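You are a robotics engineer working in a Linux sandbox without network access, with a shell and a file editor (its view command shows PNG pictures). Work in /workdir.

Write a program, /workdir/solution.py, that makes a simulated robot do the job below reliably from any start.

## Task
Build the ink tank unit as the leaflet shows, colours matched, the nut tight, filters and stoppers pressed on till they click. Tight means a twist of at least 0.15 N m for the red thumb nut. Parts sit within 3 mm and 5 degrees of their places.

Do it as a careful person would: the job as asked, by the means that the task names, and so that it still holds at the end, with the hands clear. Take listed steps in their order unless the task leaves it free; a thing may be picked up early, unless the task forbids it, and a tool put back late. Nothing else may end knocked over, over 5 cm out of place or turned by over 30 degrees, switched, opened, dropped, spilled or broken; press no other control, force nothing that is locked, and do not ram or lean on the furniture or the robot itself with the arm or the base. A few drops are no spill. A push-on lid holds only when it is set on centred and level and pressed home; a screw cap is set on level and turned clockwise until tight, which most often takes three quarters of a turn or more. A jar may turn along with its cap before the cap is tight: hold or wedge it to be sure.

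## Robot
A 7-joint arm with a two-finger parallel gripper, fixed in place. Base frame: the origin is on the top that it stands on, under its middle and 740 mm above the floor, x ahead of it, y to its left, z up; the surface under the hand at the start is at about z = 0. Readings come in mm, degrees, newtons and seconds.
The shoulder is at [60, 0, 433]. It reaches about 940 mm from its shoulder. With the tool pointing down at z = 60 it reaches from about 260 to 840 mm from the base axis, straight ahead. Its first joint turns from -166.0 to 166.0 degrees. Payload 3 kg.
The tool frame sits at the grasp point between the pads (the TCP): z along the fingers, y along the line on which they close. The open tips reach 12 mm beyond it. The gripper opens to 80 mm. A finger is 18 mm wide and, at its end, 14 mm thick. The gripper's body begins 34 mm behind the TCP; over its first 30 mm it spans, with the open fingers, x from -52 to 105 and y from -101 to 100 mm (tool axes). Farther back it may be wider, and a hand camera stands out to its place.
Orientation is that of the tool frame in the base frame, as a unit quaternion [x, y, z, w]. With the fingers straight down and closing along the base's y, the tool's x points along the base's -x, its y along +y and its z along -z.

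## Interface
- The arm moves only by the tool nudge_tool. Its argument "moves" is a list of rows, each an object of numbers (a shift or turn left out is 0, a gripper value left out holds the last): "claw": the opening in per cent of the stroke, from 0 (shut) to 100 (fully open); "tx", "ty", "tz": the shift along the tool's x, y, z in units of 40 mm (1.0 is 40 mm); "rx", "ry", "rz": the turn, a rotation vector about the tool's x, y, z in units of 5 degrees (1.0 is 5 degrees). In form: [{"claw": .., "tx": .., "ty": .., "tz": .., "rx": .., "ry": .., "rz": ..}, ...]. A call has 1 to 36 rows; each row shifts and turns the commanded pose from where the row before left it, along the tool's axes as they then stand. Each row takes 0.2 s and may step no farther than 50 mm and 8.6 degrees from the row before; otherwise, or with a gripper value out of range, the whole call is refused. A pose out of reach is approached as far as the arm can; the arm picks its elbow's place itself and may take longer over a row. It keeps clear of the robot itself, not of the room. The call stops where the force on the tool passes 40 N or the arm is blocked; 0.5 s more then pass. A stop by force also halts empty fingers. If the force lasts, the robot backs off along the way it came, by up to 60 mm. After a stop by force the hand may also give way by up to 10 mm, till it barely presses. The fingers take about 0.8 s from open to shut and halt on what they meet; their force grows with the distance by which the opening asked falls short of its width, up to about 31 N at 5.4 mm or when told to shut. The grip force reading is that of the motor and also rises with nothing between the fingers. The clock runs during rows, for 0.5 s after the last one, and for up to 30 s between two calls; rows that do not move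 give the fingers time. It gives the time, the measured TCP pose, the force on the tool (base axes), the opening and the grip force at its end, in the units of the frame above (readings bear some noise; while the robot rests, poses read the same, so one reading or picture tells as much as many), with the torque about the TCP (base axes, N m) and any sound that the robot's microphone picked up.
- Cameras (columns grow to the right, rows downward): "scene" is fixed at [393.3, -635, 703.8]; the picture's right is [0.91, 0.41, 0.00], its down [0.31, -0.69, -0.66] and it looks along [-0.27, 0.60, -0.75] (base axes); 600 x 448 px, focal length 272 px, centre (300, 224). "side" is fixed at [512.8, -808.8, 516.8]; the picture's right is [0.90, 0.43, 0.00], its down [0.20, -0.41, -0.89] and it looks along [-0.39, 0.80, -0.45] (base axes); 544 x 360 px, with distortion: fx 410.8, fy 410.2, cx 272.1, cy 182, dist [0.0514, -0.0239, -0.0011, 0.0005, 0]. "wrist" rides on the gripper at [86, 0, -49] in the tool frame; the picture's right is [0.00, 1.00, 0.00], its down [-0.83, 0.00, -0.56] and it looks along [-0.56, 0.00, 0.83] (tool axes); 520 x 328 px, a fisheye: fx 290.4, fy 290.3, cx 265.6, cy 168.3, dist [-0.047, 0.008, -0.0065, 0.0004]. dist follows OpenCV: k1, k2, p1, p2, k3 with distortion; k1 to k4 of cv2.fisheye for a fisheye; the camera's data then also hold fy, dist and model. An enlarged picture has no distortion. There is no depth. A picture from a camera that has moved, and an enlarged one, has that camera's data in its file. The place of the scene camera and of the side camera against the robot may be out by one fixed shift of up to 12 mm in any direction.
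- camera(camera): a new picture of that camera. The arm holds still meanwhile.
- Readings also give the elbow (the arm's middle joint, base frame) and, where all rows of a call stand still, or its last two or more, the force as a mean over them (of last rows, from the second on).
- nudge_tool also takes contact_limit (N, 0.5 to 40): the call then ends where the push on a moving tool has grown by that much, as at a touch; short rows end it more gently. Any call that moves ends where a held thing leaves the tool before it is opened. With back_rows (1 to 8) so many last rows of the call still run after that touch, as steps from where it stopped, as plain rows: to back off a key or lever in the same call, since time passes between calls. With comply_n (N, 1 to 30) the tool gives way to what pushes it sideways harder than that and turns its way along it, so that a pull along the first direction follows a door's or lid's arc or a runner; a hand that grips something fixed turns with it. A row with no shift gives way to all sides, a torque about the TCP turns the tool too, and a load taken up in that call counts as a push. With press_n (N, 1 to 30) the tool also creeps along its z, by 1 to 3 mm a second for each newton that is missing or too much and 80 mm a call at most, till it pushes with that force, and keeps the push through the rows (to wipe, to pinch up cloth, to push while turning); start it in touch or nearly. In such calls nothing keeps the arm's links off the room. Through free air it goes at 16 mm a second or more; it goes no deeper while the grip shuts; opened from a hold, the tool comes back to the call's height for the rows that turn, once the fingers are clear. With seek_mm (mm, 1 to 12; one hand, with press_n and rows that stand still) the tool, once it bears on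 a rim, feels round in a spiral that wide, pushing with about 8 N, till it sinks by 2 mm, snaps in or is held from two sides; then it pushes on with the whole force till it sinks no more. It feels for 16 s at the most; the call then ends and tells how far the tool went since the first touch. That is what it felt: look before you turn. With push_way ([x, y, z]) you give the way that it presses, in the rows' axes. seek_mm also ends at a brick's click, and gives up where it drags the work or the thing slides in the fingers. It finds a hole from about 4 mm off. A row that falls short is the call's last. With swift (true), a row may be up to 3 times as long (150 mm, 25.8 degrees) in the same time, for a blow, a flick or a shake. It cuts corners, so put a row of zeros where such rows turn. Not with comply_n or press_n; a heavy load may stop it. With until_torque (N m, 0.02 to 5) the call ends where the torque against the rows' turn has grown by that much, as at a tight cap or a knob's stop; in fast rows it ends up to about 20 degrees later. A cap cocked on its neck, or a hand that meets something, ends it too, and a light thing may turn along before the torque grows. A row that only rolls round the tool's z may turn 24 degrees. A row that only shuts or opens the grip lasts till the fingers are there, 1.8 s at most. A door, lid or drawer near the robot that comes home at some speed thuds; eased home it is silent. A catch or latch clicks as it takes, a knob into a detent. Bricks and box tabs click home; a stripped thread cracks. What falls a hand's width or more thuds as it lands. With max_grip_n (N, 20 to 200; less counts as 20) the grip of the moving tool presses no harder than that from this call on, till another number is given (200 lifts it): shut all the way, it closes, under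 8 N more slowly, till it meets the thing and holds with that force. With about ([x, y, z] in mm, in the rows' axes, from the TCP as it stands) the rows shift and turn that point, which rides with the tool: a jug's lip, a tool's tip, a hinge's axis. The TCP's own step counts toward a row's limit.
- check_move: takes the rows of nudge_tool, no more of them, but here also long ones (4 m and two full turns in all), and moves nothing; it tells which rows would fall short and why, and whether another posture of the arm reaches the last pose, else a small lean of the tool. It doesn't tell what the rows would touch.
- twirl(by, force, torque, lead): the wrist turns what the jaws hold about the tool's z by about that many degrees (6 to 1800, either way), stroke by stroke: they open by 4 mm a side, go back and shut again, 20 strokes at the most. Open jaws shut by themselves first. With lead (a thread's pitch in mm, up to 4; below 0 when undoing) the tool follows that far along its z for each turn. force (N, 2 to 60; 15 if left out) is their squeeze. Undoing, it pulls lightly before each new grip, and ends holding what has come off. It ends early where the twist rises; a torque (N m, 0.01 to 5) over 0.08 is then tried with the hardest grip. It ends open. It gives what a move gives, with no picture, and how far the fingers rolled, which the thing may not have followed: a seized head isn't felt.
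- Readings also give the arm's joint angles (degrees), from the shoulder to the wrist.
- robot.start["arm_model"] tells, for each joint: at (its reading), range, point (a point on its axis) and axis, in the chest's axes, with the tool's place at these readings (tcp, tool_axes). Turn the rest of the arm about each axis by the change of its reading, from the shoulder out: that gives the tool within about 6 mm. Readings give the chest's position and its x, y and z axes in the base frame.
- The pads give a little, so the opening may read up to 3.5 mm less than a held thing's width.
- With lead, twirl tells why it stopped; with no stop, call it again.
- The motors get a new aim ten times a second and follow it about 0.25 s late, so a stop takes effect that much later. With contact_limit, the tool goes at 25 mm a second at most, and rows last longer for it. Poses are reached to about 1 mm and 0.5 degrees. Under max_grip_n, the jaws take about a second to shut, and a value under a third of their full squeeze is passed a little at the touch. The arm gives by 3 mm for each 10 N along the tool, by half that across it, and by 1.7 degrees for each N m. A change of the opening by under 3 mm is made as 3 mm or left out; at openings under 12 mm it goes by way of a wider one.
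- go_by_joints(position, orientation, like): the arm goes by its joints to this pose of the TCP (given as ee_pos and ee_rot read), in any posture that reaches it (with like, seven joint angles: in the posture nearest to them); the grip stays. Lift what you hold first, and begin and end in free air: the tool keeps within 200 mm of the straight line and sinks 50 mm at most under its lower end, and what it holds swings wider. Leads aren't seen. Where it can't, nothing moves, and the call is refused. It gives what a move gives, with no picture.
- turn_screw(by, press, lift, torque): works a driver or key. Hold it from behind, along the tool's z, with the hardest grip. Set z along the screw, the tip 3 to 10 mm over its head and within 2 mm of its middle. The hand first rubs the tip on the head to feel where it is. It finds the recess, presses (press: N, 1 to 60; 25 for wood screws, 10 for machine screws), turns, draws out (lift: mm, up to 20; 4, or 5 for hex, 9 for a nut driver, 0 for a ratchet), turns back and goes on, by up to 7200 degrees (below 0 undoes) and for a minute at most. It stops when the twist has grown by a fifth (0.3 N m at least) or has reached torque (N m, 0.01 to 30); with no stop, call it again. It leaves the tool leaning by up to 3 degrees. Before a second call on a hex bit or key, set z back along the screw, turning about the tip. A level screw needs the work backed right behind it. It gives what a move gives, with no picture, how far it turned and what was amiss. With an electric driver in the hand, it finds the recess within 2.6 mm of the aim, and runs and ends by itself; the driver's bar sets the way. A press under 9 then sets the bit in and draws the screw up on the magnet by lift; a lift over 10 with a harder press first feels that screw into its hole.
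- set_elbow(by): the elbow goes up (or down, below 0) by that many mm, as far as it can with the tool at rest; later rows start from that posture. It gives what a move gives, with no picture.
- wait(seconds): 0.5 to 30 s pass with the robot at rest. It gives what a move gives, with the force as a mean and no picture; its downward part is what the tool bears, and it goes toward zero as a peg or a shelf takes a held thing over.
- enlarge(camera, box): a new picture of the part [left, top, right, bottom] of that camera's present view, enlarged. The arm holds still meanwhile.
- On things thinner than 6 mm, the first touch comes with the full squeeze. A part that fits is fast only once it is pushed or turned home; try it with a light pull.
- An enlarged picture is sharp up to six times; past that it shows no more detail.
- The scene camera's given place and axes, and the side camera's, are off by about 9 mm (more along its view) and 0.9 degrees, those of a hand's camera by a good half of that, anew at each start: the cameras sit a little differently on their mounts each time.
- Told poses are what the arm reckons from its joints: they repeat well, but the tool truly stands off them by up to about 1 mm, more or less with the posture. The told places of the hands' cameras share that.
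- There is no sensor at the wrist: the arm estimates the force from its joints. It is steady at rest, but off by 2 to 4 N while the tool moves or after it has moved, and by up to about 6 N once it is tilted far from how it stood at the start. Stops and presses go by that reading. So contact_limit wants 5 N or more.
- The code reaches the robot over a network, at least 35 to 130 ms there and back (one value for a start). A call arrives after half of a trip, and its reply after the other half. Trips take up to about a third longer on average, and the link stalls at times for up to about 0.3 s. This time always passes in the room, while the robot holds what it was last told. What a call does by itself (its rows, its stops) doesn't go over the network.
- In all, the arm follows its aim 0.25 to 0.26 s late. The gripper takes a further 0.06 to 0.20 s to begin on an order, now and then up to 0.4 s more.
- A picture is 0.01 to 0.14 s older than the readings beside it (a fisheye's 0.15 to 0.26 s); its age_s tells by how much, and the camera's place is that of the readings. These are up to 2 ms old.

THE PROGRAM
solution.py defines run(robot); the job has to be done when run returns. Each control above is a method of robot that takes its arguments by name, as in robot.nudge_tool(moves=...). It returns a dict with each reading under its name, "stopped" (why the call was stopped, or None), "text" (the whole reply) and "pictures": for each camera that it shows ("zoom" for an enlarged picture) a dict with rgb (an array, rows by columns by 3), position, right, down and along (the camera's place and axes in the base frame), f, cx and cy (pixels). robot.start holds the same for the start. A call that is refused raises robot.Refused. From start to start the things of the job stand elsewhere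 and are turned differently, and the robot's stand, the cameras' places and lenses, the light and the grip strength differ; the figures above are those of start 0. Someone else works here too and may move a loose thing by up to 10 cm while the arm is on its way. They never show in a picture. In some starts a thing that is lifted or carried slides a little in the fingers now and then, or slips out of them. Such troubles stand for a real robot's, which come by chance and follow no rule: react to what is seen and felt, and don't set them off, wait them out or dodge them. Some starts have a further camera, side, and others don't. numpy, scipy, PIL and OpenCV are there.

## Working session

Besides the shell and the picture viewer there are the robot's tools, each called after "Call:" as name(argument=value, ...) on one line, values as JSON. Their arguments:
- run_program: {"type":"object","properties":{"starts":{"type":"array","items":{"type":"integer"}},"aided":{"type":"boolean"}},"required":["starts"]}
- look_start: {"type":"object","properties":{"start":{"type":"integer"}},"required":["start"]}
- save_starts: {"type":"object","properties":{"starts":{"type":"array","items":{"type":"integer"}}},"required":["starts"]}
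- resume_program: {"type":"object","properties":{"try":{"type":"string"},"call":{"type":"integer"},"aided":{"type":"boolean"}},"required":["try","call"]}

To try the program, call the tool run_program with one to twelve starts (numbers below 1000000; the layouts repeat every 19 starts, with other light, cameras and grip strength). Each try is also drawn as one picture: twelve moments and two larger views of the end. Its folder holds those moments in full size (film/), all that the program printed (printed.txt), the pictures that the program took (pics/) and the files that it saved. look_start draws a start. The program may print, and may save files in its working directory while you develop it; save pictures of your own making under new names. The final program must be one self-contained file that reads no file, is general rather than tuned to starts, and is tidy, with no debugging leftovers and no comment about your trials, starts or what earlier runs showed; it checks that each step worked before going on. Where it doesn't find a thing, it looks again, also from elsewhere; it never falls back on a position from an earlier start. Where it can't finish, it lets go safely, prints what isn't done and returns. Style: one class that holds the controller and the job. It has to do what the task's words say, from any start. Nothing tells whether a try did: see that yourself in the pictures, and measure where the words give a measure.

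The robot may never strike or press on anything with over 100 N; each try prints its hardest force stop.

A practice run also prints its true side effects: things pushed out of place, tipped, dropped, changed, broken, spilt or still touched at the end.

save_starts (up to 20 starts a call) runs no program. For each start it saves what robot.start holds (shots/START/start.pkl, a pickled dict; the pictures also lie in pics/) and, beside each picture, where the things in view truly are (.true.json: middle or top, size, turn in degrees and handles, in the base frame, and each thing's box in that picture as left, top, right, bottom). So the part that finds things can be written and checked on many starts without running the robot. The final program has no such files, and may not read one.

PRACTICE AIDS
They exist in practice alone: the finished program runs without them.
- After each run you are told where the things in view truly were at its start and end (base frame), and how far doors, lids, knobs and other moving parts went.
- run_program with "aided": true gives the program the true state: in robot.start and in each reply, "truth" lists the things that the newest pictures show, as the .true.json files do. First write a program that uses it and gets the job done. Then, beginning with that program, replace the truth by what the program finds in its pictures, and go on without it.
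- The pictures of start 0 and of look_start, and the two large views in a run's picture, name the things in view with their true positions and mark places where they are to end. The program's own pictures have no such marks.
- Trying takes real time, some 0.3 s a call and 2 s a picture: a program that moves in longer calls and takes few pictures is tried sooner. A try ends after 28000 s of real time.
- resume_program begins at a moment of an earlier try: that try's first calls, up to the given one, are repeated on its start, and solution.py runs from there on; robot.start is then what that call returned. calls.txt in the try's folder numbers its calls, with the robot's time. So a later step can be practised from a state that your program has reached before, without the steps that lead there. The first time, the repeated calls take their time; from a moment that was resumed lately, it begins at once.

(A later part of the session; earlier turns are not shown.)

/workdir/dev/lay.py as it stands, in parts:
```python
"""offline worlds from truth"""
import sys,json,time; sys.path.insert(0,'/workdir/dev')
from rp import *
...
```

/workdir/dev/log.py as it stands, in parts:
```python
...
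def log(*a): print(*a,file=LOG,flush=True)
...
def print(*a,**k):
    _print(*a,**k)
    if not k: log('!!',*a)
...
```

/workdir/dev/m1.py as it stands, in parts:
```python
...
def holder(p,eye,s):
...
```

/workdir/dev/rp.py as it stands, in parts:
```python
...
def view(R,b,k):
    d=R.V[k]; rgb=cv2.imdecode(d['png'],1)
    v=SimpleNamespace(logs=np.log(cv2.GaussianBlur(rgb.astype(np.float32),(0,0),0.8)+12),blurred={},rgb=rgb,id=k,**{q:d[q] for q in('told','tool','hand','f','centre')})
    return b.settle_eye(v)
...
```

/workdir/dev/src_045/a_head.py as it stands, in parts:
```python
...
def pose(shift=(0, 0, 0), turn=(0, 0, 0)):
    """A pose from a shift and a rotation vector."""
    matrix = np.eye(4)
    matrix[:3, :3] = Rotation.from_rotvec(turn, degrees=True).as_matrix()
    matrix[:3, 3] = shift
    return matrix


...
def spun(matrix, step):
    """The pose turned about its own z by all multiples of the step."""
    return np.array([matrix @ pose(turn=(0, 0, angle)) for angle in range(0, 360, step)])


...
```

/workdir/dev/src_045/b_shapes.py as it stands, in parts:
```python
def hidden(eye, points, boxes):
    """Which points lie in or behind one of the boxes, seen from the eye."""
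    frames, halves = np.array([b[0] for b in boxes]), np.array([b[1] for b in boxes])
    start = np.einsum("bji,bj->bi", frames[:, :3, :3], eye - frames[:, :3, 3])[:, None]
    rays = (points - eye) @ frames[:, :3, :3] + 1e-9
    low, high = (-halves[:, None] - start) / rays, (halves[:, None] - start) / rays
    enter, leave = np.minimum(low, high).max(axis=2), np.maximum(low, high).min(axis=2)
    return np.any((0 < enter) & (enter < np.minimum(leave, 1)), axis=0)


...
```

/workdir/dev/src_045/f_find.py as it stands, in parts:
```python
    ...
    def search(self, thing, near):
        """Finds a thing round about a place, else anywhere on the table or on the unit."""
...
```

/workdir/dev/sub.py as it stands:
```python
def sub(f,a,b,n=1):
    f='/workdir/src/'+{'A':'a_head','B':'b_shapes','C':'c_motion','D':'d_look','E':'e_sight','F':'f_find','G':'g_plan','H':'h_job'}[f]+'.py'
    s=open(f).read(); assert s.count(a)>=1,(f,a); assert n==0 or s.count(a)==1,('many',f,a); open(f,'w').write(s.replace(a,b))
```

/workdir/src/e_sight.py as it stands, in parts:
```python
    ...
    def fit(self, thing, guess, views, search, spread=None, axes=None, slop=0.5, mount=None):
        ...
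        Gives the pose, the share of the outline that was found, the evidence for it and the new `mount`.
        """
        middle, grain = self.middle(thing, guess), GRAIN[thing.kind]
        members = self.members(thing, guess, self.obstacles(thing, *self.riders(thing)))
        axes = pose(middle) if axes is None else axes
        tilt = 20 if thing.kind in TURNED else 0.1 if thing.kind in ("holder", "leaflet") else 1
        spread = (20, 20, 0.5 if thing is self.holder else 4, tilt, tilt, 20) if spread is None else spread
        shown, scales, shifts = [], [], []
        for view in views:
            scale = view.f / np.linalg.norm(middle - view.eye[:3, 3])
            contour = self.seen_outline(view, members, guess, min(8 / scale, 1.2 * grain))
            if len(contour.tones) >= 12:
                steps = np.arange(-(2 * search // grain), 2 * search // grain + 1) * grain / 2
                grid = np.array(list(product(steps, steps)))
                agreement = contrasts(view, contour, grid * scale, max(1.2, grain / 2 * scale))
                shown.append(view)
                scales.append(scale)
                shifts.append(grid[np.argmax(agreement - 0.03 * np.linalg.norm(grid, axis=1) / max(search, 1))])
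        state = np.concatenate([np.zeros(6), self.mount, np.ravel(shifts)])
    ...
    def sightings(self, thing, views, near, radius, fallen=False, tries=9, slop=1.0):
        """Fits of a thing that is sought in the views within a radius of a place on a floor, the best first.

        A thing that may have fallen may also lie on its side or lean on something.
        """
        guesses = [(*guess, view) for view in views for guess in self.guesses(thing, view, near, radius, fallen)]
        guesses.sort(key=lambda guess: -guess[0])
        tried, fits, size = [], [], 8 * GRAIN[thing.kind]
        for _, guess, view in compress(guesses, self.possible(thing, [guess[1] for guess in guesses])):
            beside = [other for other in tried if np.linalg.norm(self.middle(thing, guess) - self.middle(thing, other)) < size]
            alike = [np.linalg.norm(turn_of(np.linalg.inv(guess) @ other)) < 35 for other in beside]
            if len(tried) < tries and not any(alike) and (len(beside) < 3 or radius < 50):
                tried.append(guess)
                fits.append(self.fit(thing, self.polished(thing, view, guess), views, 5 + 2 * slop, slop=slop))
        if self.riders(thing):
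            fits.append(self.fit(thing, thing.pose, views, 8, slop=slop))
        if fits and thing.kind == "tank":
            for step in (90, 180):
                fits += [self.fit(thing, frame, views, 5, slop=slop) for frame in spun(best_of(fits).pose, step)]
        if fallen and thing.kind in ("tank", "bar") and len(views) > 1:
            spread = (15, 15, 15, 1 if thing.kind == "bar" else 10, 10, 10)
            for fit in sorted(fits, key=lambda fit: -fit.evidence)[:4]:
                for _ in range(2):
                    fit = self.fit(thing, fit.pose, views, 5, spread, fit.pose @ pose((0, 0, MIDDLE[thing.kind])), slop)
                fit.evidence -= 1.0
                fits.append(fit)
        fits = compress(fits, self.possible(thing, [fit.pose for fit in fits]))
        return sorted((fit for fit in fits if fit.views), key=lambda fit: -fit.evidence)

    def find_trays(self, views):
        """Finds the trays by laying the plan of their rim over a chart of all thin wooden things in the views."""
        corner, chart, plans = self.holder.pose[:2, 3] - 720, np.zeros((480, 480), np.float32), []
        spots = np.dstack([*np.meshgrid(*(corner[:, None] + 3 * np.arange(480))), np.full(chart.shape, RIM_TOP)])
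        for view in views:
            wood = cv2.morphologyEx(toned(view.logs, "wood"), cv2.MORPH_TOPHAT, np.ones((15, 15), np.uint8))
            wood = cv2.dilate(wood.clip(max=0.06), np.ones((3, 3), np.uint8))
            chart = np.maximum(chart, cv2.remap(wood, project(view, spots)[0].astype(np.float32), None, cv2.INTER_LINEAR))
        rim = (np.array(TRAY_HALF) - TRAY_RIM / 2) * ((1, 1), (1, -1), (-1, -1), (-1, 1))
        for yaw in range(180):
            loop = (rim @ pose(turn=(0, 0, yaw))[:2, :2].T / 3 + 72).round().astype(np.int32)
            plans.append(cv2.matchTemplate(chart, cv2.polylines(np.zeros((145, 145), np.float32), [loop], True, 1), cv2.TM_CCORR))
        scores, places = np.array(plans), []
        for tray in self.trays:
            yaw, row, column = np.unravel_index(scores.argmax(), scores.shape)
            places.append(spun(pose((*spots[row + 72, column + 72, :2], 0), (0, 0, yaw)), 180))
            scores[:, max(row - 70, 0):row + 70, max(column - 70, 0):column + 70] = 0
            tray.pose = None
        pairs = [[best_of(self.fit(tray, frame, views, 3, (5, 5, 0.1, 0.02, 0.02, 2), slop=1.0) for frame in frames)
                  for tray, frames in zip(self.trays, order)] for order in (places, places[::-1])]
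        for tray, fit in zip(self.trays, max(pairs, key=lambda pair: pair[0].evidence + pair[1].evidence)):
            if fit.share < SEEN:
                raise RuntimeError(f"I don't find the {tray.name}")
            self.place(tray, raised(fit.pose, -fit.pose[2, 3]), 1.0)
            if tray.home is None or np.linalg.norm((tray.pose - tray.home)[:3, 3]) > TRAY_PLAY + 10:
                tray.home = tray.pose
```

```bash
cd /workdir && for d in runs/046_*; do echo $d $(stat -c '%y' $d/solution.py | cut -c12-19) $(stat -c '%y' $d/log.txt | cut -c12-19) $(stat -c '%y' $d/film.png | cut -c12-19); done; ls -la --time-style=full-iso runs/046_start68/ ; ls -la --time-style=full-iso runs/046_start68/pics | tail -22; cat runs/046_start68/printed.txt; cat $(ls runs/046_start68/pics/*.json | tail -1); head -16 runs/046_start68/log.txt | cut -c1-200; df -h . | tail -1; dmesg 2>/dev/null | tail -5
```

```text
runs/046_start59 13:49:30 14:27:16 00:00:00
runs/046_start60 13:49:00 14:28:15 00:00:00
runs/046_start61 13:49:00 14:22:44 00:00:00
runs/046_start62 13:49:00 14:27:09 00:00:00
runs/046_start64 13:49:13 14:30:16 00:00:00
runs/046_start66 13:49:31 14:25:56 00:00:00
runs/046_start67 13:49:31 14:30:50 00:00:00
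runs/046_start68 13:49:15 13:58:44 00:00:00
runs/046_start71 13:49:29 14:25:31 00:00:00
runs/046_start72 13:49:15 14:28:55 00:00:00
runs/046_start74 13:48:59 14:31:16 00:00:00
runs/046_start75 13:49:15 14:27:16 00:00:00
total 1372
drwxr-xr-x   4 agent agent    4096 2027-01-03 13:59:37.611655703 +0000 .
drwxr-xr-x 105 agent agent    4096 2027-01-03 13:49:31.827626743 +0000 ..
-rw-r--r--   1 agent agent    1263 1970-01-01 00:00:00.000000000 +0000 calls.txt
drwxr-xr-x   2 agent agent    4096 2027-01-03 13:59:37.055655677 +0000 film
-rw-r--r--   1 agent agent 1264966 1970-01-01 00:00:00.000000000 +0000 film.png
-rw-r--r--   1 agent agent    2285 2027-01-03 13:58:44.295653154 +0000 log.txt
drwxr-xr-x   2 agent agent    4096 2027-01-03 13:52:39.350439811 +0000 pics
-rw-r--r--   1 agent agent       0 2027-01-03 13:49:15.491625962 +0000 printed.txt
-rw-r--r--   1 agent agent  113524 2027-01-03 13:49:15.178482082 +0000 solution.py
-rw-r--r-- 1 agent agent    196 1970-01-01 00:00:00.000000000 +0000 035_zoom.json
-rw-r--r-- 1 agent agent 386140 1970-01-01 00:00:00.000000000 +0000 035_zoom.png
-rw-r--r-- 1 agent agent    194 1970-01-01 00:00:00.000000000 +0000 041_zoom.json
-rw-r--r-- 1 agent agent 399837 1970-01-01 00:00:00.000000000 +0000 041_zoom.png
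-rw-r--r-- 1 agent agent    192 1970-01-01 00:00:00.000000000 +0000 045_zoom.json
-rw-r--r-- 1 agent agent 396505 1970-01-01 00:00:00.000000000 +0000 045_zoom.png
-rw-r--r-- 1 agent agent    200 1970-01-01 00:00:00.000000000 +0000 052_zoom.json
-rw-r--r-- 1 agent agent 372803 1970-01-01 00:00:00.000000000 +0000 052_zoom.png
-rw-r--r-- 1 agent agent    200 1970-01-01 00:00:00.000000000 +0000 056_zoom.json
-rw-r--r-- 1 agent agent 370101 1970-01-01 00:00:00.000000000 +0000 056_zoom.png
-rw-r--r-- 1 agent agent    198 1970-01-01 00:00:00.000000000 +0000 059_zoom.json
-rw-r--r-- 1 agent agent 408057 1970-01-01 00:00:00.000000000 +0000 059_zoom.png
-rw-r--r-- 1 agent agent    194 1970-01-01 00:00:00.000000000 +0000 063_zoom.json
-rw-r--r-- 1 agent agent 375205 1970-01-01 00:00:00.000000000 +0000 063_zoom.png
-rw-r--r-- 1 agent agent    198 1970-01-01 00:00:00.000000000 +0000 067_zoom.json
-rw-r--r-- 1 agent agent 386418 1970-01-01 00:00:00.000000000 +0000 067_zoom.png
-rw-r--r-- 1 agent agent    195 1970-01-01 00:00:00.000000000 +0000 072_zoom.json
-rw-r--r-- 1 agent agent 389403 1970-01-01 00:00:00.000000000 +0000 072_zoom.png
-rw-r--r-- 1 agent agent    199 1970-01-01 00:00:00.000000000 +0000 075_zoom.json
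-rw-r--r-- 1 agent agent 373158 1970-01-01 00:00:00.000000000 +0000 075_zoom.png
-rw-r--r-- 1 agent agent    196 1970-01-01 00:00:00.000000000 +0000 080_zoom.json
-rw-r--r-- 1 agent agent 370950 1970-01-01 00:00:00.000000000 +0000 080_zoom.png
{"position": [79.5, -215.4, 431.2], "right": [0.8664, 0.4992, 0.0026], "down": [0.4972, -0.8634, 0.0861], "along": [0.0452, -0.0733, -0.9963], "f": 462.6, "cx": 262.4, "cy": 258.1, "age_s": 0.169}fingers [ 5.2 -3.1 -4.5  0.1 -0.2 -0.1]
  sight0 get_bearings holder ['0.85/11.1', '0.22/-4.7', '0.13/-6.7'] [263.5 149.4  15.7] axis [0. 0. 1.]  5.9s
  sight1 get_bearings leaflet ['0.80/5.5', '0.17/-3.0', '0.19/-3.3'] [484.5 158.4  -2. ] axis [0. 0. 1.]  9.4s
  fit2 get_bearings holder share 0.92 ev 13.0 moved [ 2.4  0.6 -0.5] [-0.  0. -0.] 
  fit3 get_bearings holder share 0.88 ev 15.9 moved [-0.1 -0.4 -0.4] [-0.  -0.  -0.1] 
  fit4 get_bearings holder share 0.88 ev 19.4 moved [ 0.  -0.1 -0.4] [-0.   0.  -0.1] 
  fit5 get_bearings holder share 0.86 ev 21.9 moved [ 0.3  0.  -0.4] [ 0.  -0.   0.1] 
  fit6 get_bearings holder share 0.87 ev 25.1 moved [-0.1  0.2 -0.5] [ 0. -0. -0.] 
  fit7 survey fittings tray share 0.83 ev 17.0 moved [ 3.1  1.6 -0.1] [-0.   0.  -0.1] 
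  fit8 survey fittings tray share 0.90 ev 20.8 moved [ 3.   1.4 -0.1] [-0.   0.  -0.1] 
  fit9 survey tank tray share 0.78 ev 14.9 moved [ 0.4  1.6 -0. ] [-0.  -0.  -0.1] 
  fit10 survey tank tray share 0.82 ev 16.6 moved [ 0.3  1.6 -0.1] [-0.   0.  -0.1] 
  fit11 survey fittings tray share 0.74 ev 13.8 moved [ 0.4  1.6 -0. ] [-0.  -0.  -0.1] 
  fit12 survey fittings tray share 0.69 ev 12.0 moved [ 0.4  1.6 -0. ] [-0.  -0.  -0.1] 
  fit13 survey tank tray share 0.86 ev 17.7 moved [ 3.1  1.6 -0.1] [-0.   0.  -0.1] 
  fit14 survey tank tray share 0.87 ev 18.2 moved [ 3.1  1.6 -0.1] [-0.   0.  -0.1] 
/dev/vda        252G  5.6G   76G   7% /
```

```bash
cd /workdir && for s in 71 75; do echo "### $s"; grep -E "^==|!!|sight_unit holder|examine holder" runs/046_start$s/log.txt | awk '/sight_unit/{split($0,a,"moved"); gsub(/[\[\]]/," ",a[2]); split(a[2],v," "); if (v[1]^2+v[2]^2>3) print; next} {print}' | cut -c1-130 | grep -B1 -E "moved|!!" | head -24; done; n=$(grep -n "in the way" runs/046_start75/log.txt | head -1 | cut -d: -f1); sed -n "$((n-12)),$((n+14))p" runs/046_start75/log.txt | cut -c1-230
```

```text
### 71
== magenta stopper call 575 t 1096 cpu 189
!! Trouble with the magenta stopper: the held thing left the tool.
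--
== black stopper call 701 t 1296 cpu 208
!! The ink tank unit is built.
### 75
== cyan tank call 85 t 187 cpu 131
!! Trouble with the cyan tank: the held thing left the tool.
--
== thumb nut call 341 t 567 cpu 189
  fit197 sight_unit holder share 0.61 ev 4.8 moved [-1.2 -1.5 -1.1] [-0.  -0.  -0.2] 
  fit198 sight_unit holder share 0.61 ev 4.8 moved [-1.2 -1.5 -1.1] [-0.  -0.  -0.2] 
--
== cyan stopper call 562 t 1094 cpu 212
!! Trouble with the cyan stopper: something was in the way of the fingers at the cyan stopper.
--
== black stopper call 712 t 1319 cpu 235
  fit360 sight_unit holder share 0.58 ev 4.3 moved [-4.3 -2.9 -1. ] [-0.   0.  -1.9] 
== cyan stopper call 760 t 1392 cpu 238
!! The ink tank unit is built.
   #560 nudge_tool {'press_n': 28.0, 'seek_mm': 3} [476.9 287.6 103.2] F [-0.6 -1.7  0.2] gap 15.7  the tool went since the first touch: [-0.2, 0.2, -1.1] | heard: snap | stopped in row 10: it sank and bears again, or is held from
  set_on done
== cyan stopper call 562 t 1094 cpu 212
  sight287 examine cyan stopper ['0.90/5.5', '0.89/5.4', '0.89/5.4'] [691.7 169.6  13.4] axis [-0.9  0.3  0. ]  0.4s
  fit288 examine cyan stopper share 0.89 ev 5.4 moved [ 0.1 -0.3 -0. ] [0.  0.  0.4] 
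  fit289 examine fittings tray share 0.89 ev 7.8 moved [-0.2  1.2 -0.1] [ 0.  -0.  -0.1] 
  fit290 examine tank tray share 0.00 ev -0.0 moved [0. 0. 0.] [-0.  0. -0.] 
  take291 None 0.1s
  take292 cost 13.2 w 20 tool z [-0.15, -0.44, -0.88] at [694.8 174.2  21.8] part in hand [ 1.4 -9.7  9.2] 1.8s
  fit293 close_on cyan stopper share 0.80 ev 3.0 moved [-0.1 -0.2 -0. ] [ 0.   0.  -0.1] 
   #579 nudge_tool {'contact_limit': 7.0} [695.6 174.   33.4] F [-0.3  0.2 -0.6] gap 27.7  stopped in row 8: the force on the tool changed by as much as was asked 
  lower left 11.6
!! Trouble with the cyan stopper: something was in the way of the fingers at the cyan stopper.
  RECOVER
== cyan stopper call 582 t 1119 cpu 215
  sight294 examine cyan stopper ['0.93/5.8', '0.93/5.8', '0.86/5.0'] [695.3 169.3  13.5] axis [-0.9  0.3 -0. ]  0.5s
  fit295 examine cyan stopper share 0.90 ev 5.5 moved [ 0.  -0.1 -0. ] [-0.  -0.   0.1] 
  fit296 examine fittings tray share 0.88 ev 7.4 moved [ 2.5 -0.3 -0.1] [ 0.  -0.   0.4] 
  fit297 examine tank tray share 0.00 ev -0.0 moved [0. 0. 0.] [-0.  0. -0.] 
  take298 None 0.1s
  take299 None 0.2s
  take300 cost 15.0 w 20 tool z [0.15, -0.09, -0.98] at [694.7 165.3  24. ] part in hand [-5.8 -7.6 11.1] 3.4s
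  fit301 close_on cyan stopper share 0.77 ev 2.8 moved [ 0.1  0.1 -0. ] [-0.  -0.  -0.4] 
   #594 nudge_tool {'contact_limit': 7.0} [694.4 165.3  24.9] F [ 0.1 -0.6  0.8] gap 30.7   
  lower left 0.0
   #595 nudge_tool {} [694.2 166.   24.9] F [ 0.1 -0.7  1.5] gap 17.9   
   #602 nudge_tool {'contact_limit': 7.0} [642.3 385.6  24.9] F [-0.9 -1.   3. ] gap 17.9  stopped in row 16: the force on the tool changed by as much as was asked 
```

```bash
cd /workdir && n=$(grep -n "^== black stopper call 712" runs/046_start75/log.txt | cut -d: -f1); sed -n "$((n-22)),$((n+22))p" runs/046_start75/log.txt | cut -c1-250; echo; tail -24 runs/046_start71/log.txt | cut -c1-250; grep "sight_unit holder" runs/046_start71/log.txt | awk 'NR%2' | sed -E 's/.*moved//' | tr '\n' ' '
```

```text
  lower left 3.6
  laid
== yellow stopper call 681 t 1278 cpu 233
  sight339 examine yellow stopper ['0.95/6.0', '0.95/6.0', '0.53/1.4'] [598.6 344.5  13.3] axis [ 0.7 -0.7  0. ]  0.4s
  fit340 examine yellow stopper share 0.93 ev 5.8 moved [-0.1 -0.1 -0. ] [-0.  -0.   0.1] 
  fit341 examine fittings tray share 0.59 ev 1.3 moved [ 0.9  0.  -0. ] [-0.  -0.  -0.1] 
  fit342 examine tank tray share 0.00 ev -0.0 moved [0. 0. 0.] [-0.  0. -0.] 
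  take343 cost 7.2 w 16 tool z [-0.54, 0.51, -0.67] at [606.  337.2  21.7] part in hand [ 8.9  0.  20.9] 0.3s
  fit344 close_on yellow stopper share 0.80 ev 3.4 moved [-0.2  0.6 -0. ] [ 0.  0. -0.] 
   #695 nudge_tool {'contact_limit': 7.0} [605.6 337.7  21.1] F [-0.6 -1.   2.3] gap 23.8   
  lower left 0.0
   #696 nudge_tool {} [605.7 337.7  21.2] F [-0.6 -0.9  2.3] gap 14.0   
  fit345 check_grip yellow stopper share 0.81 ev 3.2 moved [-0.4  1.   0.5] [-0.  0. -0.] 
  fit346 sight_unit holder share 0.63 ev 6.8 moved [-0.3 -0.5 -0.3] [0.  0.  0.2] 
  fit347 sight_unit holder share 0.63 ev 6.8 moved [-0.3 -0.5 -0.3] [0.  0.  0.2] 
  fit348 sight_unit yellow tank share 0.61 ev 2.5 moved [ 0.1  0.2 -0. ] [-0.1  0.1 -0.5] 
   #708 nudge_tool {'contact_limit': 7.0} [432.5 241.5 112.8] F [-1.7 -0.9  2. ] gap 14.7   
  lower left 0.0
   #709 nudge_tool {'contact_limit': 7.0} [432.2 241.6 112.4] F [-0.5 -0.9  3.3] gap 14.7  stopped in row 4: the force on the tool changed by as much as was asked 
  lower left 5.7
   #710 nudge_tool {'press_n': 28.0, 'seek_mm': 3} [432.  241.4 107.3] F [-0.5 -0.5  3.1] gap 14.7  the tool went since the first touch: [-0.2, -0.2, -4.9] | heard: snap | stopped in row 10: it sank and bears again, or is held from two sides 'snap'
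  set_on done
== black stopper call 712 t 1319 cpu 235
  sight349 examine black stopper ['0.94/5.8', '0.78/4.2', '0.58/1.9'] [666.3  91.9   7.9] axis [-0.8 -0.6 -0. ]  0.5s
  fit350 examine black stopper share 0.93 ev 5.8 moved [-0.1 -0.  -0. ] [ 0. -0.  0.] 
  fit351 examine fittings tray share 0.00 ev -0.0 moved [0. 0. 0.] [0. 0. 0.] 
  fit352 examine tank tray share 0.00 ev -0.0 moved [0. 0. 0.] [-0.  0. -0.] 
  take353 cost 13.8 w 16 tool z [0.59, 0.45, -0.67] at [657.9  85.5  15.7] part in hand [ 8.9 -0.  20.9] 0.3s
  fit354 close_on black stopper share 0.89 ev 3.8 moved [ 0.5  0.2 -0. ] [-0.   0.  -0.1] 
   #728 nudge_tool {'contact_limit': 7.0} [659.3  85.8  15.8] F [0.6 0.4 1.9] gap 23.7   
  lower left 0.0
   #729 nudge_tool {} [658.7  85.9  15.5] F [ 0.8 -0.1  2.3] gap 13.7   
  fit355 check_grip black stopper share 0.80 ev 3.2 moved [-0.5  0.9 -0.8] [-0.4  0.1  0. ] 
  fit356 sight_unit holder share 0.66 ev 6.1 moved [-0.3 -0.1 -0.6] [-0.  0.  0.] 
  fit357 sight_unit holder share 0.66 ev 6.0 moved [-0.3 -0.  -0.6] [-0.   0.1  0. ] 
  fit358 sight_unit black tank share 0.75 ev 4.0 moved [ 0.2 -0.3  0.1] [-0.1 -0.1  0.8] 
   #741 nudge_tool {'contact_limit': 7.0} [478.  240.  113.2] F [-0.6 -0.2  3.4] gap 14.6   
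  lower left 0.0
   #742 nudge_tool {'contact_limit': 7.0} [478.7 240.2 109.7] F [-0.9 -0.5  3. ] gap 14.6  stopped in row 5: the force on the tool changed by as much as was asked 
  lower left 2.8
   #743 nudge_tool {'press_n': 28.0, 'seek_mm': 3} [472.8 234.9 109.4] F [ 4.2 -7.5 11.5] gap 14.6  the tool went since the first touch: [-6.0, -5.3, -0.2] 
  set_on done
   #747 nudge_tool {} [472.3 235.  144.2] F [-0.2 -1.   0.9] gap 0.0   
  fit359 sight_unit holder share 0.16 ev -5.7 moved [-0.1 -0.4  0. ] [-0.   0.   0.3] 
  fit360 sight_unit holder share 0.58 ev 4.3 moved [-4.3 -2.9 -1. ] [-0.   0.  -1.9] 

  fit402 check_grip black stopper share 0.75 ev 2.5 moved [ 0.5  0.7 -1.2] [ 0.9 -0.6 -0. ] 
  fit403 check_grip black stopper share 0.52 ev 0.9 moved [-1.2 -3.5 -0.2] [-6.8  3.6  0. ] 
  fit404 check_grip black stopper share 0.62 ev 1.6 moved [ 0.8  1.  -0.5] [ 4.8 -3.6 -0. ] 
  fit405 check_grip black stopper share 0.64 ev 1.7 moved [-0.   0.  -1.7] [-0.8  0.7  0. ] 
  fit406 check_grip black stopper share 0.50 ev 0.8 moved [0.5 0.6 0.4] [ 9.1 -6.6 -0. ] 
  fit407 check_grip black stopper share 0.65 ev 1.7 moved [-1.7 -2.1 -1.6] [-11.2   8.2   0.1] 
  fit408 check_grip black stopper share 0.48 ev 0.7 moved [-1.1 -2.2  1.8] [-7.8  5.3  0.3] 
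  fit409 check_grip black stopper share 0.70 ev 2.1 moved [-2.3 -3.1 -3.4] [-14.5  10.4   0.1] 
  fit410 check_grip black stopper share 0.69 ev 2.1 moved [ 1.5 -0.2 -1.1] [-2.2 -6.4 -0.2] 
  fit411 check_grip black stopper share 0.75 ev 2.5 moved [ 1.5  0.1 -1.3] [-3.9 -6.7 -0.1] 
  fit412 check_grip black stopper share 0.43 ev 0.3 moved [-3.  -1.9  0.6] [-5.2  5.  -1.1] 
  fit413 check_grip black stopper share 0.46 ev 0.4 moved [-3.3 -2.4  1.1] [-5.9  6.5 -1.4] 
  fit414 sight_unit holder share 0.55 ev 3.6 moved [ 0.2  0.1 -1. ] [0.1 0.  0.1] 
  fit415 sight_unit holder share 0.54 ev 3.2 moved [ 0.  -0.  -0.9] [0.1 0.  0.2] 
  fit416 sight_unit black tank share 0.75 ev 3.9 moved [ 0.3 -0.2  0.1] [-0.   0.   0.1] 
   #727 nudge_tool {'contact_limit': 7.0} [ 475.2 -124.8  112.3] F [ 1.2 -0.4  0.4] gap 14.8   
  lower left 0.0
   #728 nudge_tool {'contact_limit': 7.0} [ 475.1 -125.   110.4] F [ 2.6 -1.3  1.7] gap 14.8  stopped in row 4: the force on the tool changed by as much as was asked 
  lower left 2.5
   #729 nudge_tool {'press_n': 28.0, 'seek_mm': 3} [ 472.5 -125.9  109.1] F [ 1.3 -0.5  1.9] gap 14.8  the tool went since the first touch: [-2.6, -1.0, -1.1] | heard: snap | stopped in row 10: it sank and bears again, or is held from two sides 'snap
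  set_on done
  RECOVER
!! The ink tank unit is built.
end t 1345 cpu 212 calls 736
 [-0.4  0.4 -0.5] [-0. -0.  0.]   [ 0.2 -0.3 -0.4] [ 0. -0. -0.]   [ 0.2 -0.1 -0.3] [0. 0. 0.]   [-0.1  0.2 -0.4] [ 0. -0. -0.]   [ 0.  -0.3 -0.5] [-0.  0. -0.]   [-0.4  0.3 -0.6] [ 0. -0.  0.]   [ 0.1 -0.  -0.6] [ 0.  -0.  -0.1]   [ 0.2 -0.2 -0.2] [0.  0.  0.1]   [-1.   1.2 -0.5] [ 0.   0.  -0.2]   [-0.  -0.  -0.6] [-0.   0.   0.1]   [-0.2 -0.  -1. ] [0. 0. 0.]   [ 0.1  0.4 -1.3] [ 0.   0.  -0.1]   [-0.1 -0.3 -1.1] [ 0.  -0.   0.1]   [-1.1 -0.2 -0.4] [0.  0.  0.3]   [-0.2  0.1 -0.7] [-0.  -0.1 -0.2]   [-0.6  0.4 -0.5] [-0.  -0.  -0.9]   [ 0.4  0.8 -0.5] [-0.   0.   0.6]   [ 0.1 -0.8 -0.4] [-0.   0.1 -0. ]   [-0.3 -0.3 -0.2] [0.  0.  0.2]   [ 0.2 -0.1 -0.1] [0.  0.  0.1]   [-1.  -0.3 -0.8] [ 0.  -0.  -0.2]   [ 0.4  1.3 -0.4] [-0.  -0.  -0.4]   [-0.4 -0.3 -0.3] [-0.   0.   0.3]   [ 0.2  0.1 -1. ] [0.1 0.  0.1]  
```

```bash
cd /workdir && cat > dev/press.py <<'E'
import sys,glob,re,numpy as np,collections
rows=collections.defaultdict(list)
for f in sorted(sum((glob.glob('/workdir/runs/%s*/log.txt'%a) for a in sys.argv[1:]),[])):
    L=open(f).read().split('\n'); kind=None; n=0
    for i,l in enumerate(L):
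        if l.startswith('=='): kind=l.split()[2]
        if 'sight_unit holder' in l: n=0
        if 'lower left' in l: n+=1; left=float(l.split()[-1])
        if 'press_n' in l:
            m=re.search(r'first touch: \[(.*?)\]',l); w=np.array(eval(m.group(1))) if m else np.zeros(3)
            h=left-1 if n==2 else left+{'stopper':4.5,'filter':6,'nut':8,'tank':21.5,'bar':18}[kind]
            rows[kind,'seek' in l].append((round(h,1),round(float(np.hypot(*w[:2])),1),float(w[2]),'S' if 'snap' in l else '-'))
for k in rows:
    r=sorted(rows[k]); print(k,len(r)); print('  ',' '.join('%.1f/%.1f%s'%(a,b,d) for a,b,c,d in r))
E
python3 dev/press.py 043 044 045 046
```

```text
('tank', True) 12
   2.5/2.2- 4.4/1.3- 4.8/0.9- 20.9/1.9- 21.3/1.3- 22.0/1.1- 22.1/2.7- 22.2/0.3- 23.2/0.9- 23.4/2.0- 23.4/2.4- 23.5/2.1-
('filter', True) 127
   -1.0/0.1S -1.0/0.5- -1.0/0.9S -1.0/1.0S -1.0/1.2S -1.0/1.3S -1.0/1.7S -1.0/1.8S -1.0/2.0S 0.2/0.5S 0.4/0.4S 0.5/0.3S 0.6/1.0S 0.7/0.3S 0.7/0.3S 0.7/0.5S 0.7/0.7S 0.8/0.7S 0.8/1.3S 0.8/1.4S 0.9/0.4S 0.9/0.4S 0.9/0.4S 0.9/0.6S 0.9/1.7S 1.0/0.2S 1.0/0.3S 1.0/0.4S 1.0/0.4S 1.0/0.4S 1.0/0.5S 1.0/0.6S 1.0/0.6S 1.0/0.9S 1.0/0.9S 1.0/1.0S 1.0/1.0- 1.0/1.3S 1.0/1.3S 1.0/1.4S 1.0/1.8S 1.1/0.3S 1.1/0.4S 1.1/0.5S 1.1/0.7S 1.1/0.8S 1.1/0.8S 1.1/0.8S 1.1/0.9S 1.1/1.1S 1.1/1.4S 1.2/0.2S 1.2/0.4S 1.2/0.5S 1.2/0.5S 1.2/0.6S 1.2/0.6S 1.2/0.8S 1.2/0.8S 1.2/1.0S 1.2/1.0S 1.2/1.3S 1.2/2.3S 1.3/0.2S 1.3/0.4S 1.3/0.4S 1.3/0.4- 1.3/0.5S 1.3/0.6S 1.3/0.7S 1.3/0.9S 1.3/1.3S 1.4/0.3S 1.4/0.4S 1.4/0.7S 1.4/0.9S 1.4/0.9S 1.4/1.0S 1.4/1.2S 1.5/0.1S 1.5/0.3S 1.5/0.4S 1.5/0.4S 1.5/0.5S 1.5/0.7S 1.5/1.0S 1.5/1.0S 1.5/1.2S 1.6/0.8S 1.6/1.3S 1.6/1.5S 1.6/1.8S 1.7/0.7S 1.7/1.4S 1.8/1.6S 1.9/0.6S 2.7/1.3S 5.4/1.3S 5.4/1.3- 5.5/0.6- 5.6/0.2S 5.7/0.1S 5.7/0.3S 5.8/1.3S 5.9/0.4S 5.9/0.7S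 5.9/1.8S 5.9/1.9- 6.1/0.2S 6.1/0.3S 6.1/0.9S 6.1/1.1S 6.2/0.1S 6.4/0.3S 6.7/1.2S 6.8/0.7- 6.9/0.7- 7.3/0.3S 7.4/0.1- 7.5/1.4S 7.7/2.0S 7.7/2.4S 7.8/2.2S 7.9/1.9S 8.2/2.7S 8.2/2.9S 8.5/1.6S
('filter', False) 10
   11.5/0.0S 11.6/0.0S 11.8/0.0S 11.8/0.0S 11.9/0.0S 12.0/0.0- 12.0/0.0S 12.1/0.0S 12.2/0.0- 12.7/0.0S
('stopper', True) 117
   -1.0/0.5S -1.0/0.7S -1.0/1.1S 0.3/1.0S 0.5/0.4S 0.5/0.4S 0.7/0.5S 0.7/0.7S 0.8/0.4S 0.8/1.0S 0.8/1.5S 0.9/0.2S 0.9/0.3S 0.9/0.4S 0.9/0.5S 0.9/0.6S 0.9/0.7S 0.9/1.3S 1.0/0.1S 1.0/0.6S 1.0/0.9S 1.0/1.1S 1.0/1.5S 1.0/1.6S 1.1/0.4S 1.1/0.6S 1.1/0.6S 1.1/0.7S 1.1/1.0S 1.1/2.7S 1.2/0.1S 1.2/0.4S 1.2/0.5S 1.2/0.9S 1.2/1.1S 1.2/1.7S 1.3/0.1S 1.3/0.1S 1.3/0.2S 1.3/0.2S 1.3/0.3S 1.3/0.3S 1.3/0.4S 1.3/0.4S 1.3/1.7S 1.3/4.5S 1.4/0.2S 1.4/0.4S 1.4/0.5S 1.4/0.9S 1.5/0.1S 1.5/0.5S 1.5/0.6S 1.5/2.8S 1.6/1.2S 1.6/1.2S 1.6/1.6S 1.7/0.1S 1.7/0.5S 1.7/0.8S 1.7/1.0S 1.7/1.6S 1.8/0.4S 1.8/8.0- 2.0/0.9S 2.3/0.4S 3.9/0.3S 3.9/0.7S 4.0/0.4S 4.0/0.9S 4.1/0.3S 4.1/1.9- 4.2/0.3S 4.2/0.6S 4.2/0.8S 4.3/0.4S 4.4/0.3S 4.4/0.4S 4.4/0.6S 4.4/1.0S 4.4/1.3S 4.5/0.0S 4.5/0.0S 4.5/0.2S 4.5/0.3S 4.5/0.3S 4.5/0.4S 4.5/0.4S 4.5/0.7S 4.6/0.5S 4.6/0.7S 4.7/0.3S 4.7/0.4S 4.7/0.4S 4.8/0.4S 4.8/0.7S 4.8/0.7S 4.8/0.9S 4.8/1.1- 4.9/0.5S 5.0/0.4S 5.0/0.9S 5.1/0.5S 5.1/0.9S 5.1/1.2S 5.2/0.6S 5.3/0.5S 5.3/0.6S 5.3/0.9S 5.5/0.9S 5.7/1.2S 5.9/0.8S 5.9/1.8S 5.9/2.1S 6.4/3.4S 6.6/2.7S 7.3/0.5S
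('bar', True) 3
   2.2/1.2- 19.0/1.3- 19.2/2.5-
('nut', True) 3
   8.6/0.6- 8.9/1.0- 9.4/0.9-
('stopper', False) 3
   10.1/0.0S 10.8/0.0S 11.5/0.0S
```

```bash
cd /workdir && cat > /tmp/e1.py <<'E'
import sys; sys.path.insert(0,'/workdir/dev')
from sub import sub
sub('B','''seen from the eye."""
    frames, halves''','''seen from the eye."""
    if len(points) > 500:
        return np.concatenate([hidden(eye, part, boxes) for part in np.array_split(points, 2)])
    frames, halves''')
s=open('/workdir/src/e_sight.py').read()
a=s.index('        for yaw in range(180):'); b=s.index('        pairs = [[best_of')
sub('E',s[a:b],'''        scores, yaws, places = 0.0, 0, []
        for yaw in range(180):
            loop = (rim @ pose(turn=(0, 0, yaw))[:2, :2].T / 3 + 72).round().astype(np.int32)
            match = cv2.matchTemplate(chart, cv2.polylines(np.zeros((145, 145), np.float32), [loop], True, 1), cv2.TM_CCORR)
            scores, yaws = np.maximum(scores, match), np.where(match > scores, yaw, yaws)
        for tray in self.trays:
            row, column = np.unravel_index(scores.argmax(), scores.shape)
            places.append(spun(pose((*spots[row + 72, column + 72, :2], 0), (0, 0, yaws[row, column])), 180))
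            scores[max(row - 70, 0):row + 70, max(column - 70, 0):column + 70] = 0
            tray.pose = None
''')
sub('E','corner, chart, plans = self.holder.pose[:2, 3] - 720, np.zeros((480, 480), np.float32), []','corner, chart = self.holder.pose[:2, 3] - 720, np.zeros((480, 480), np.float32)')
sub('E','''        fits = compress(fits, self.possible''','''        for view in views:
            view.blurred.clear()
        fits = compress(fits, self.possible''')
E
python3 /tmp/e1.py; python3 /tmp/t6.py | tail -9;  n=$(grep -n "NO ROUTE" runs/046_start64/log.txt | head -1 | cut -d: -f1); sed -n "$((n-8)),$((n+14))p" runs/046_start64/log.txt | cut -c1-230
```

```text
magenta filter 0.70 1.3s 252 MB peak; now 162
yellow filter 0.66 1.4s 252 MB peak; now 162
black filter 0.75 11.1s 252 MB peak; now 165
cyan stopper 0.75 0.6s 252 MB peak; now 162
magenta stopper 0.75 0.7s 252 MB peak; now 162
yellow stopper 0.56 0.7s 252 MB peak; now 162
black stopper 0.82 7.8s 252 MB peak; now 165
clamp bar 0.95 8.8s 252 MB peak; now 162
[0, 0, 0, 0, 0, 0, 0, 0] (520, 520, 3)
  fit58 watch_tanks magenta tank share 0.87 ev 5.4 moved [-0.1  0.7  3. ] [-0.3  0.2 -0. ] 
  fit59 watch_tanks yellow tank share 0.86 ev 5.6 moved [-0.4 -0.3  0.6] [ 0.  -0.2 -0.1] 
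  fit60 watch_tanks black tank share 0.84 ev 2.9 moved [-0.5 -2.3 -1.4] [-0.   0.4 -0. ] 
  take61 cost 6.9 w 50 tool z [0.0, 0.24, -0.97] at [269.8 239.5  75.5] part in hand [16.  -0.  67.3] 0.3s
  fit62 close_on cyan tank share 0.72 ev 4.4 moved [-0.1  1.4 -0. ] [-0.  -0.   0.4] 
   #133 nudge_tool {'contact_limit': 7.0} [269.2 241.5  75.8] F [-1.3 -0.5  0.9] gap 58.0   
  lower left 0.0
   #134 nudge_tool {} [269.2 241.4  75.8] F [-1.2 -0.1  1.2] gap 50.1   
  NO ROUTE [ 22.4  23.4  14.5 169.5 -15.4 -21.1 -40.3] [ -29.5   10.5   32.2  162.6 -132.2  -11.4   45. ]
!! Trouble with the cyan tank: I find no clear way for the arm.
  RECOVER
  NO ROUTE [  6.2  12.8  27.1 172.  -28.4 -12.4 -30. ] [  16.9   20.     3.8  152.6   -2.6   21.4 -177. ]
!! Trouble with the cyan tank: I find no clear way for the arm.
  RECOVER
   #144 go_by_joints REFUSED it found no way there; nothing moved
   #153 nudge_tool {'contact_limit': 7.0} [387.4 130.6  69.9] F [-0.2 -0.2  1.9] gap 50.1  stopped in row 16: the force on the tool changed by as much as was asked 
  lower left 4.1
  laid
== cyan tank call 155 t 298 cpu 127
  sight63 examine cyan tank ['0.79/8.4', '0.79/8.3', '0.79/8.3'] [388.4 131.5  37.3] axis [-0.  0.  1.]  4.2s
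  fit64 examine cyan tank share 0.78 ev 8.1 moved [-0.1  0.1 -0. ] [-0. -0. -0.] 
  fit65 examine fittings tray share 0.00 ev -0.0 moved [0. 0. 0.] [-0. -0.  0.] 
  fit66 examine tank tray share 0.91 ev 7.3 moved [ 0.1 -0.  -0. ] [0. 0. 0.] 
```

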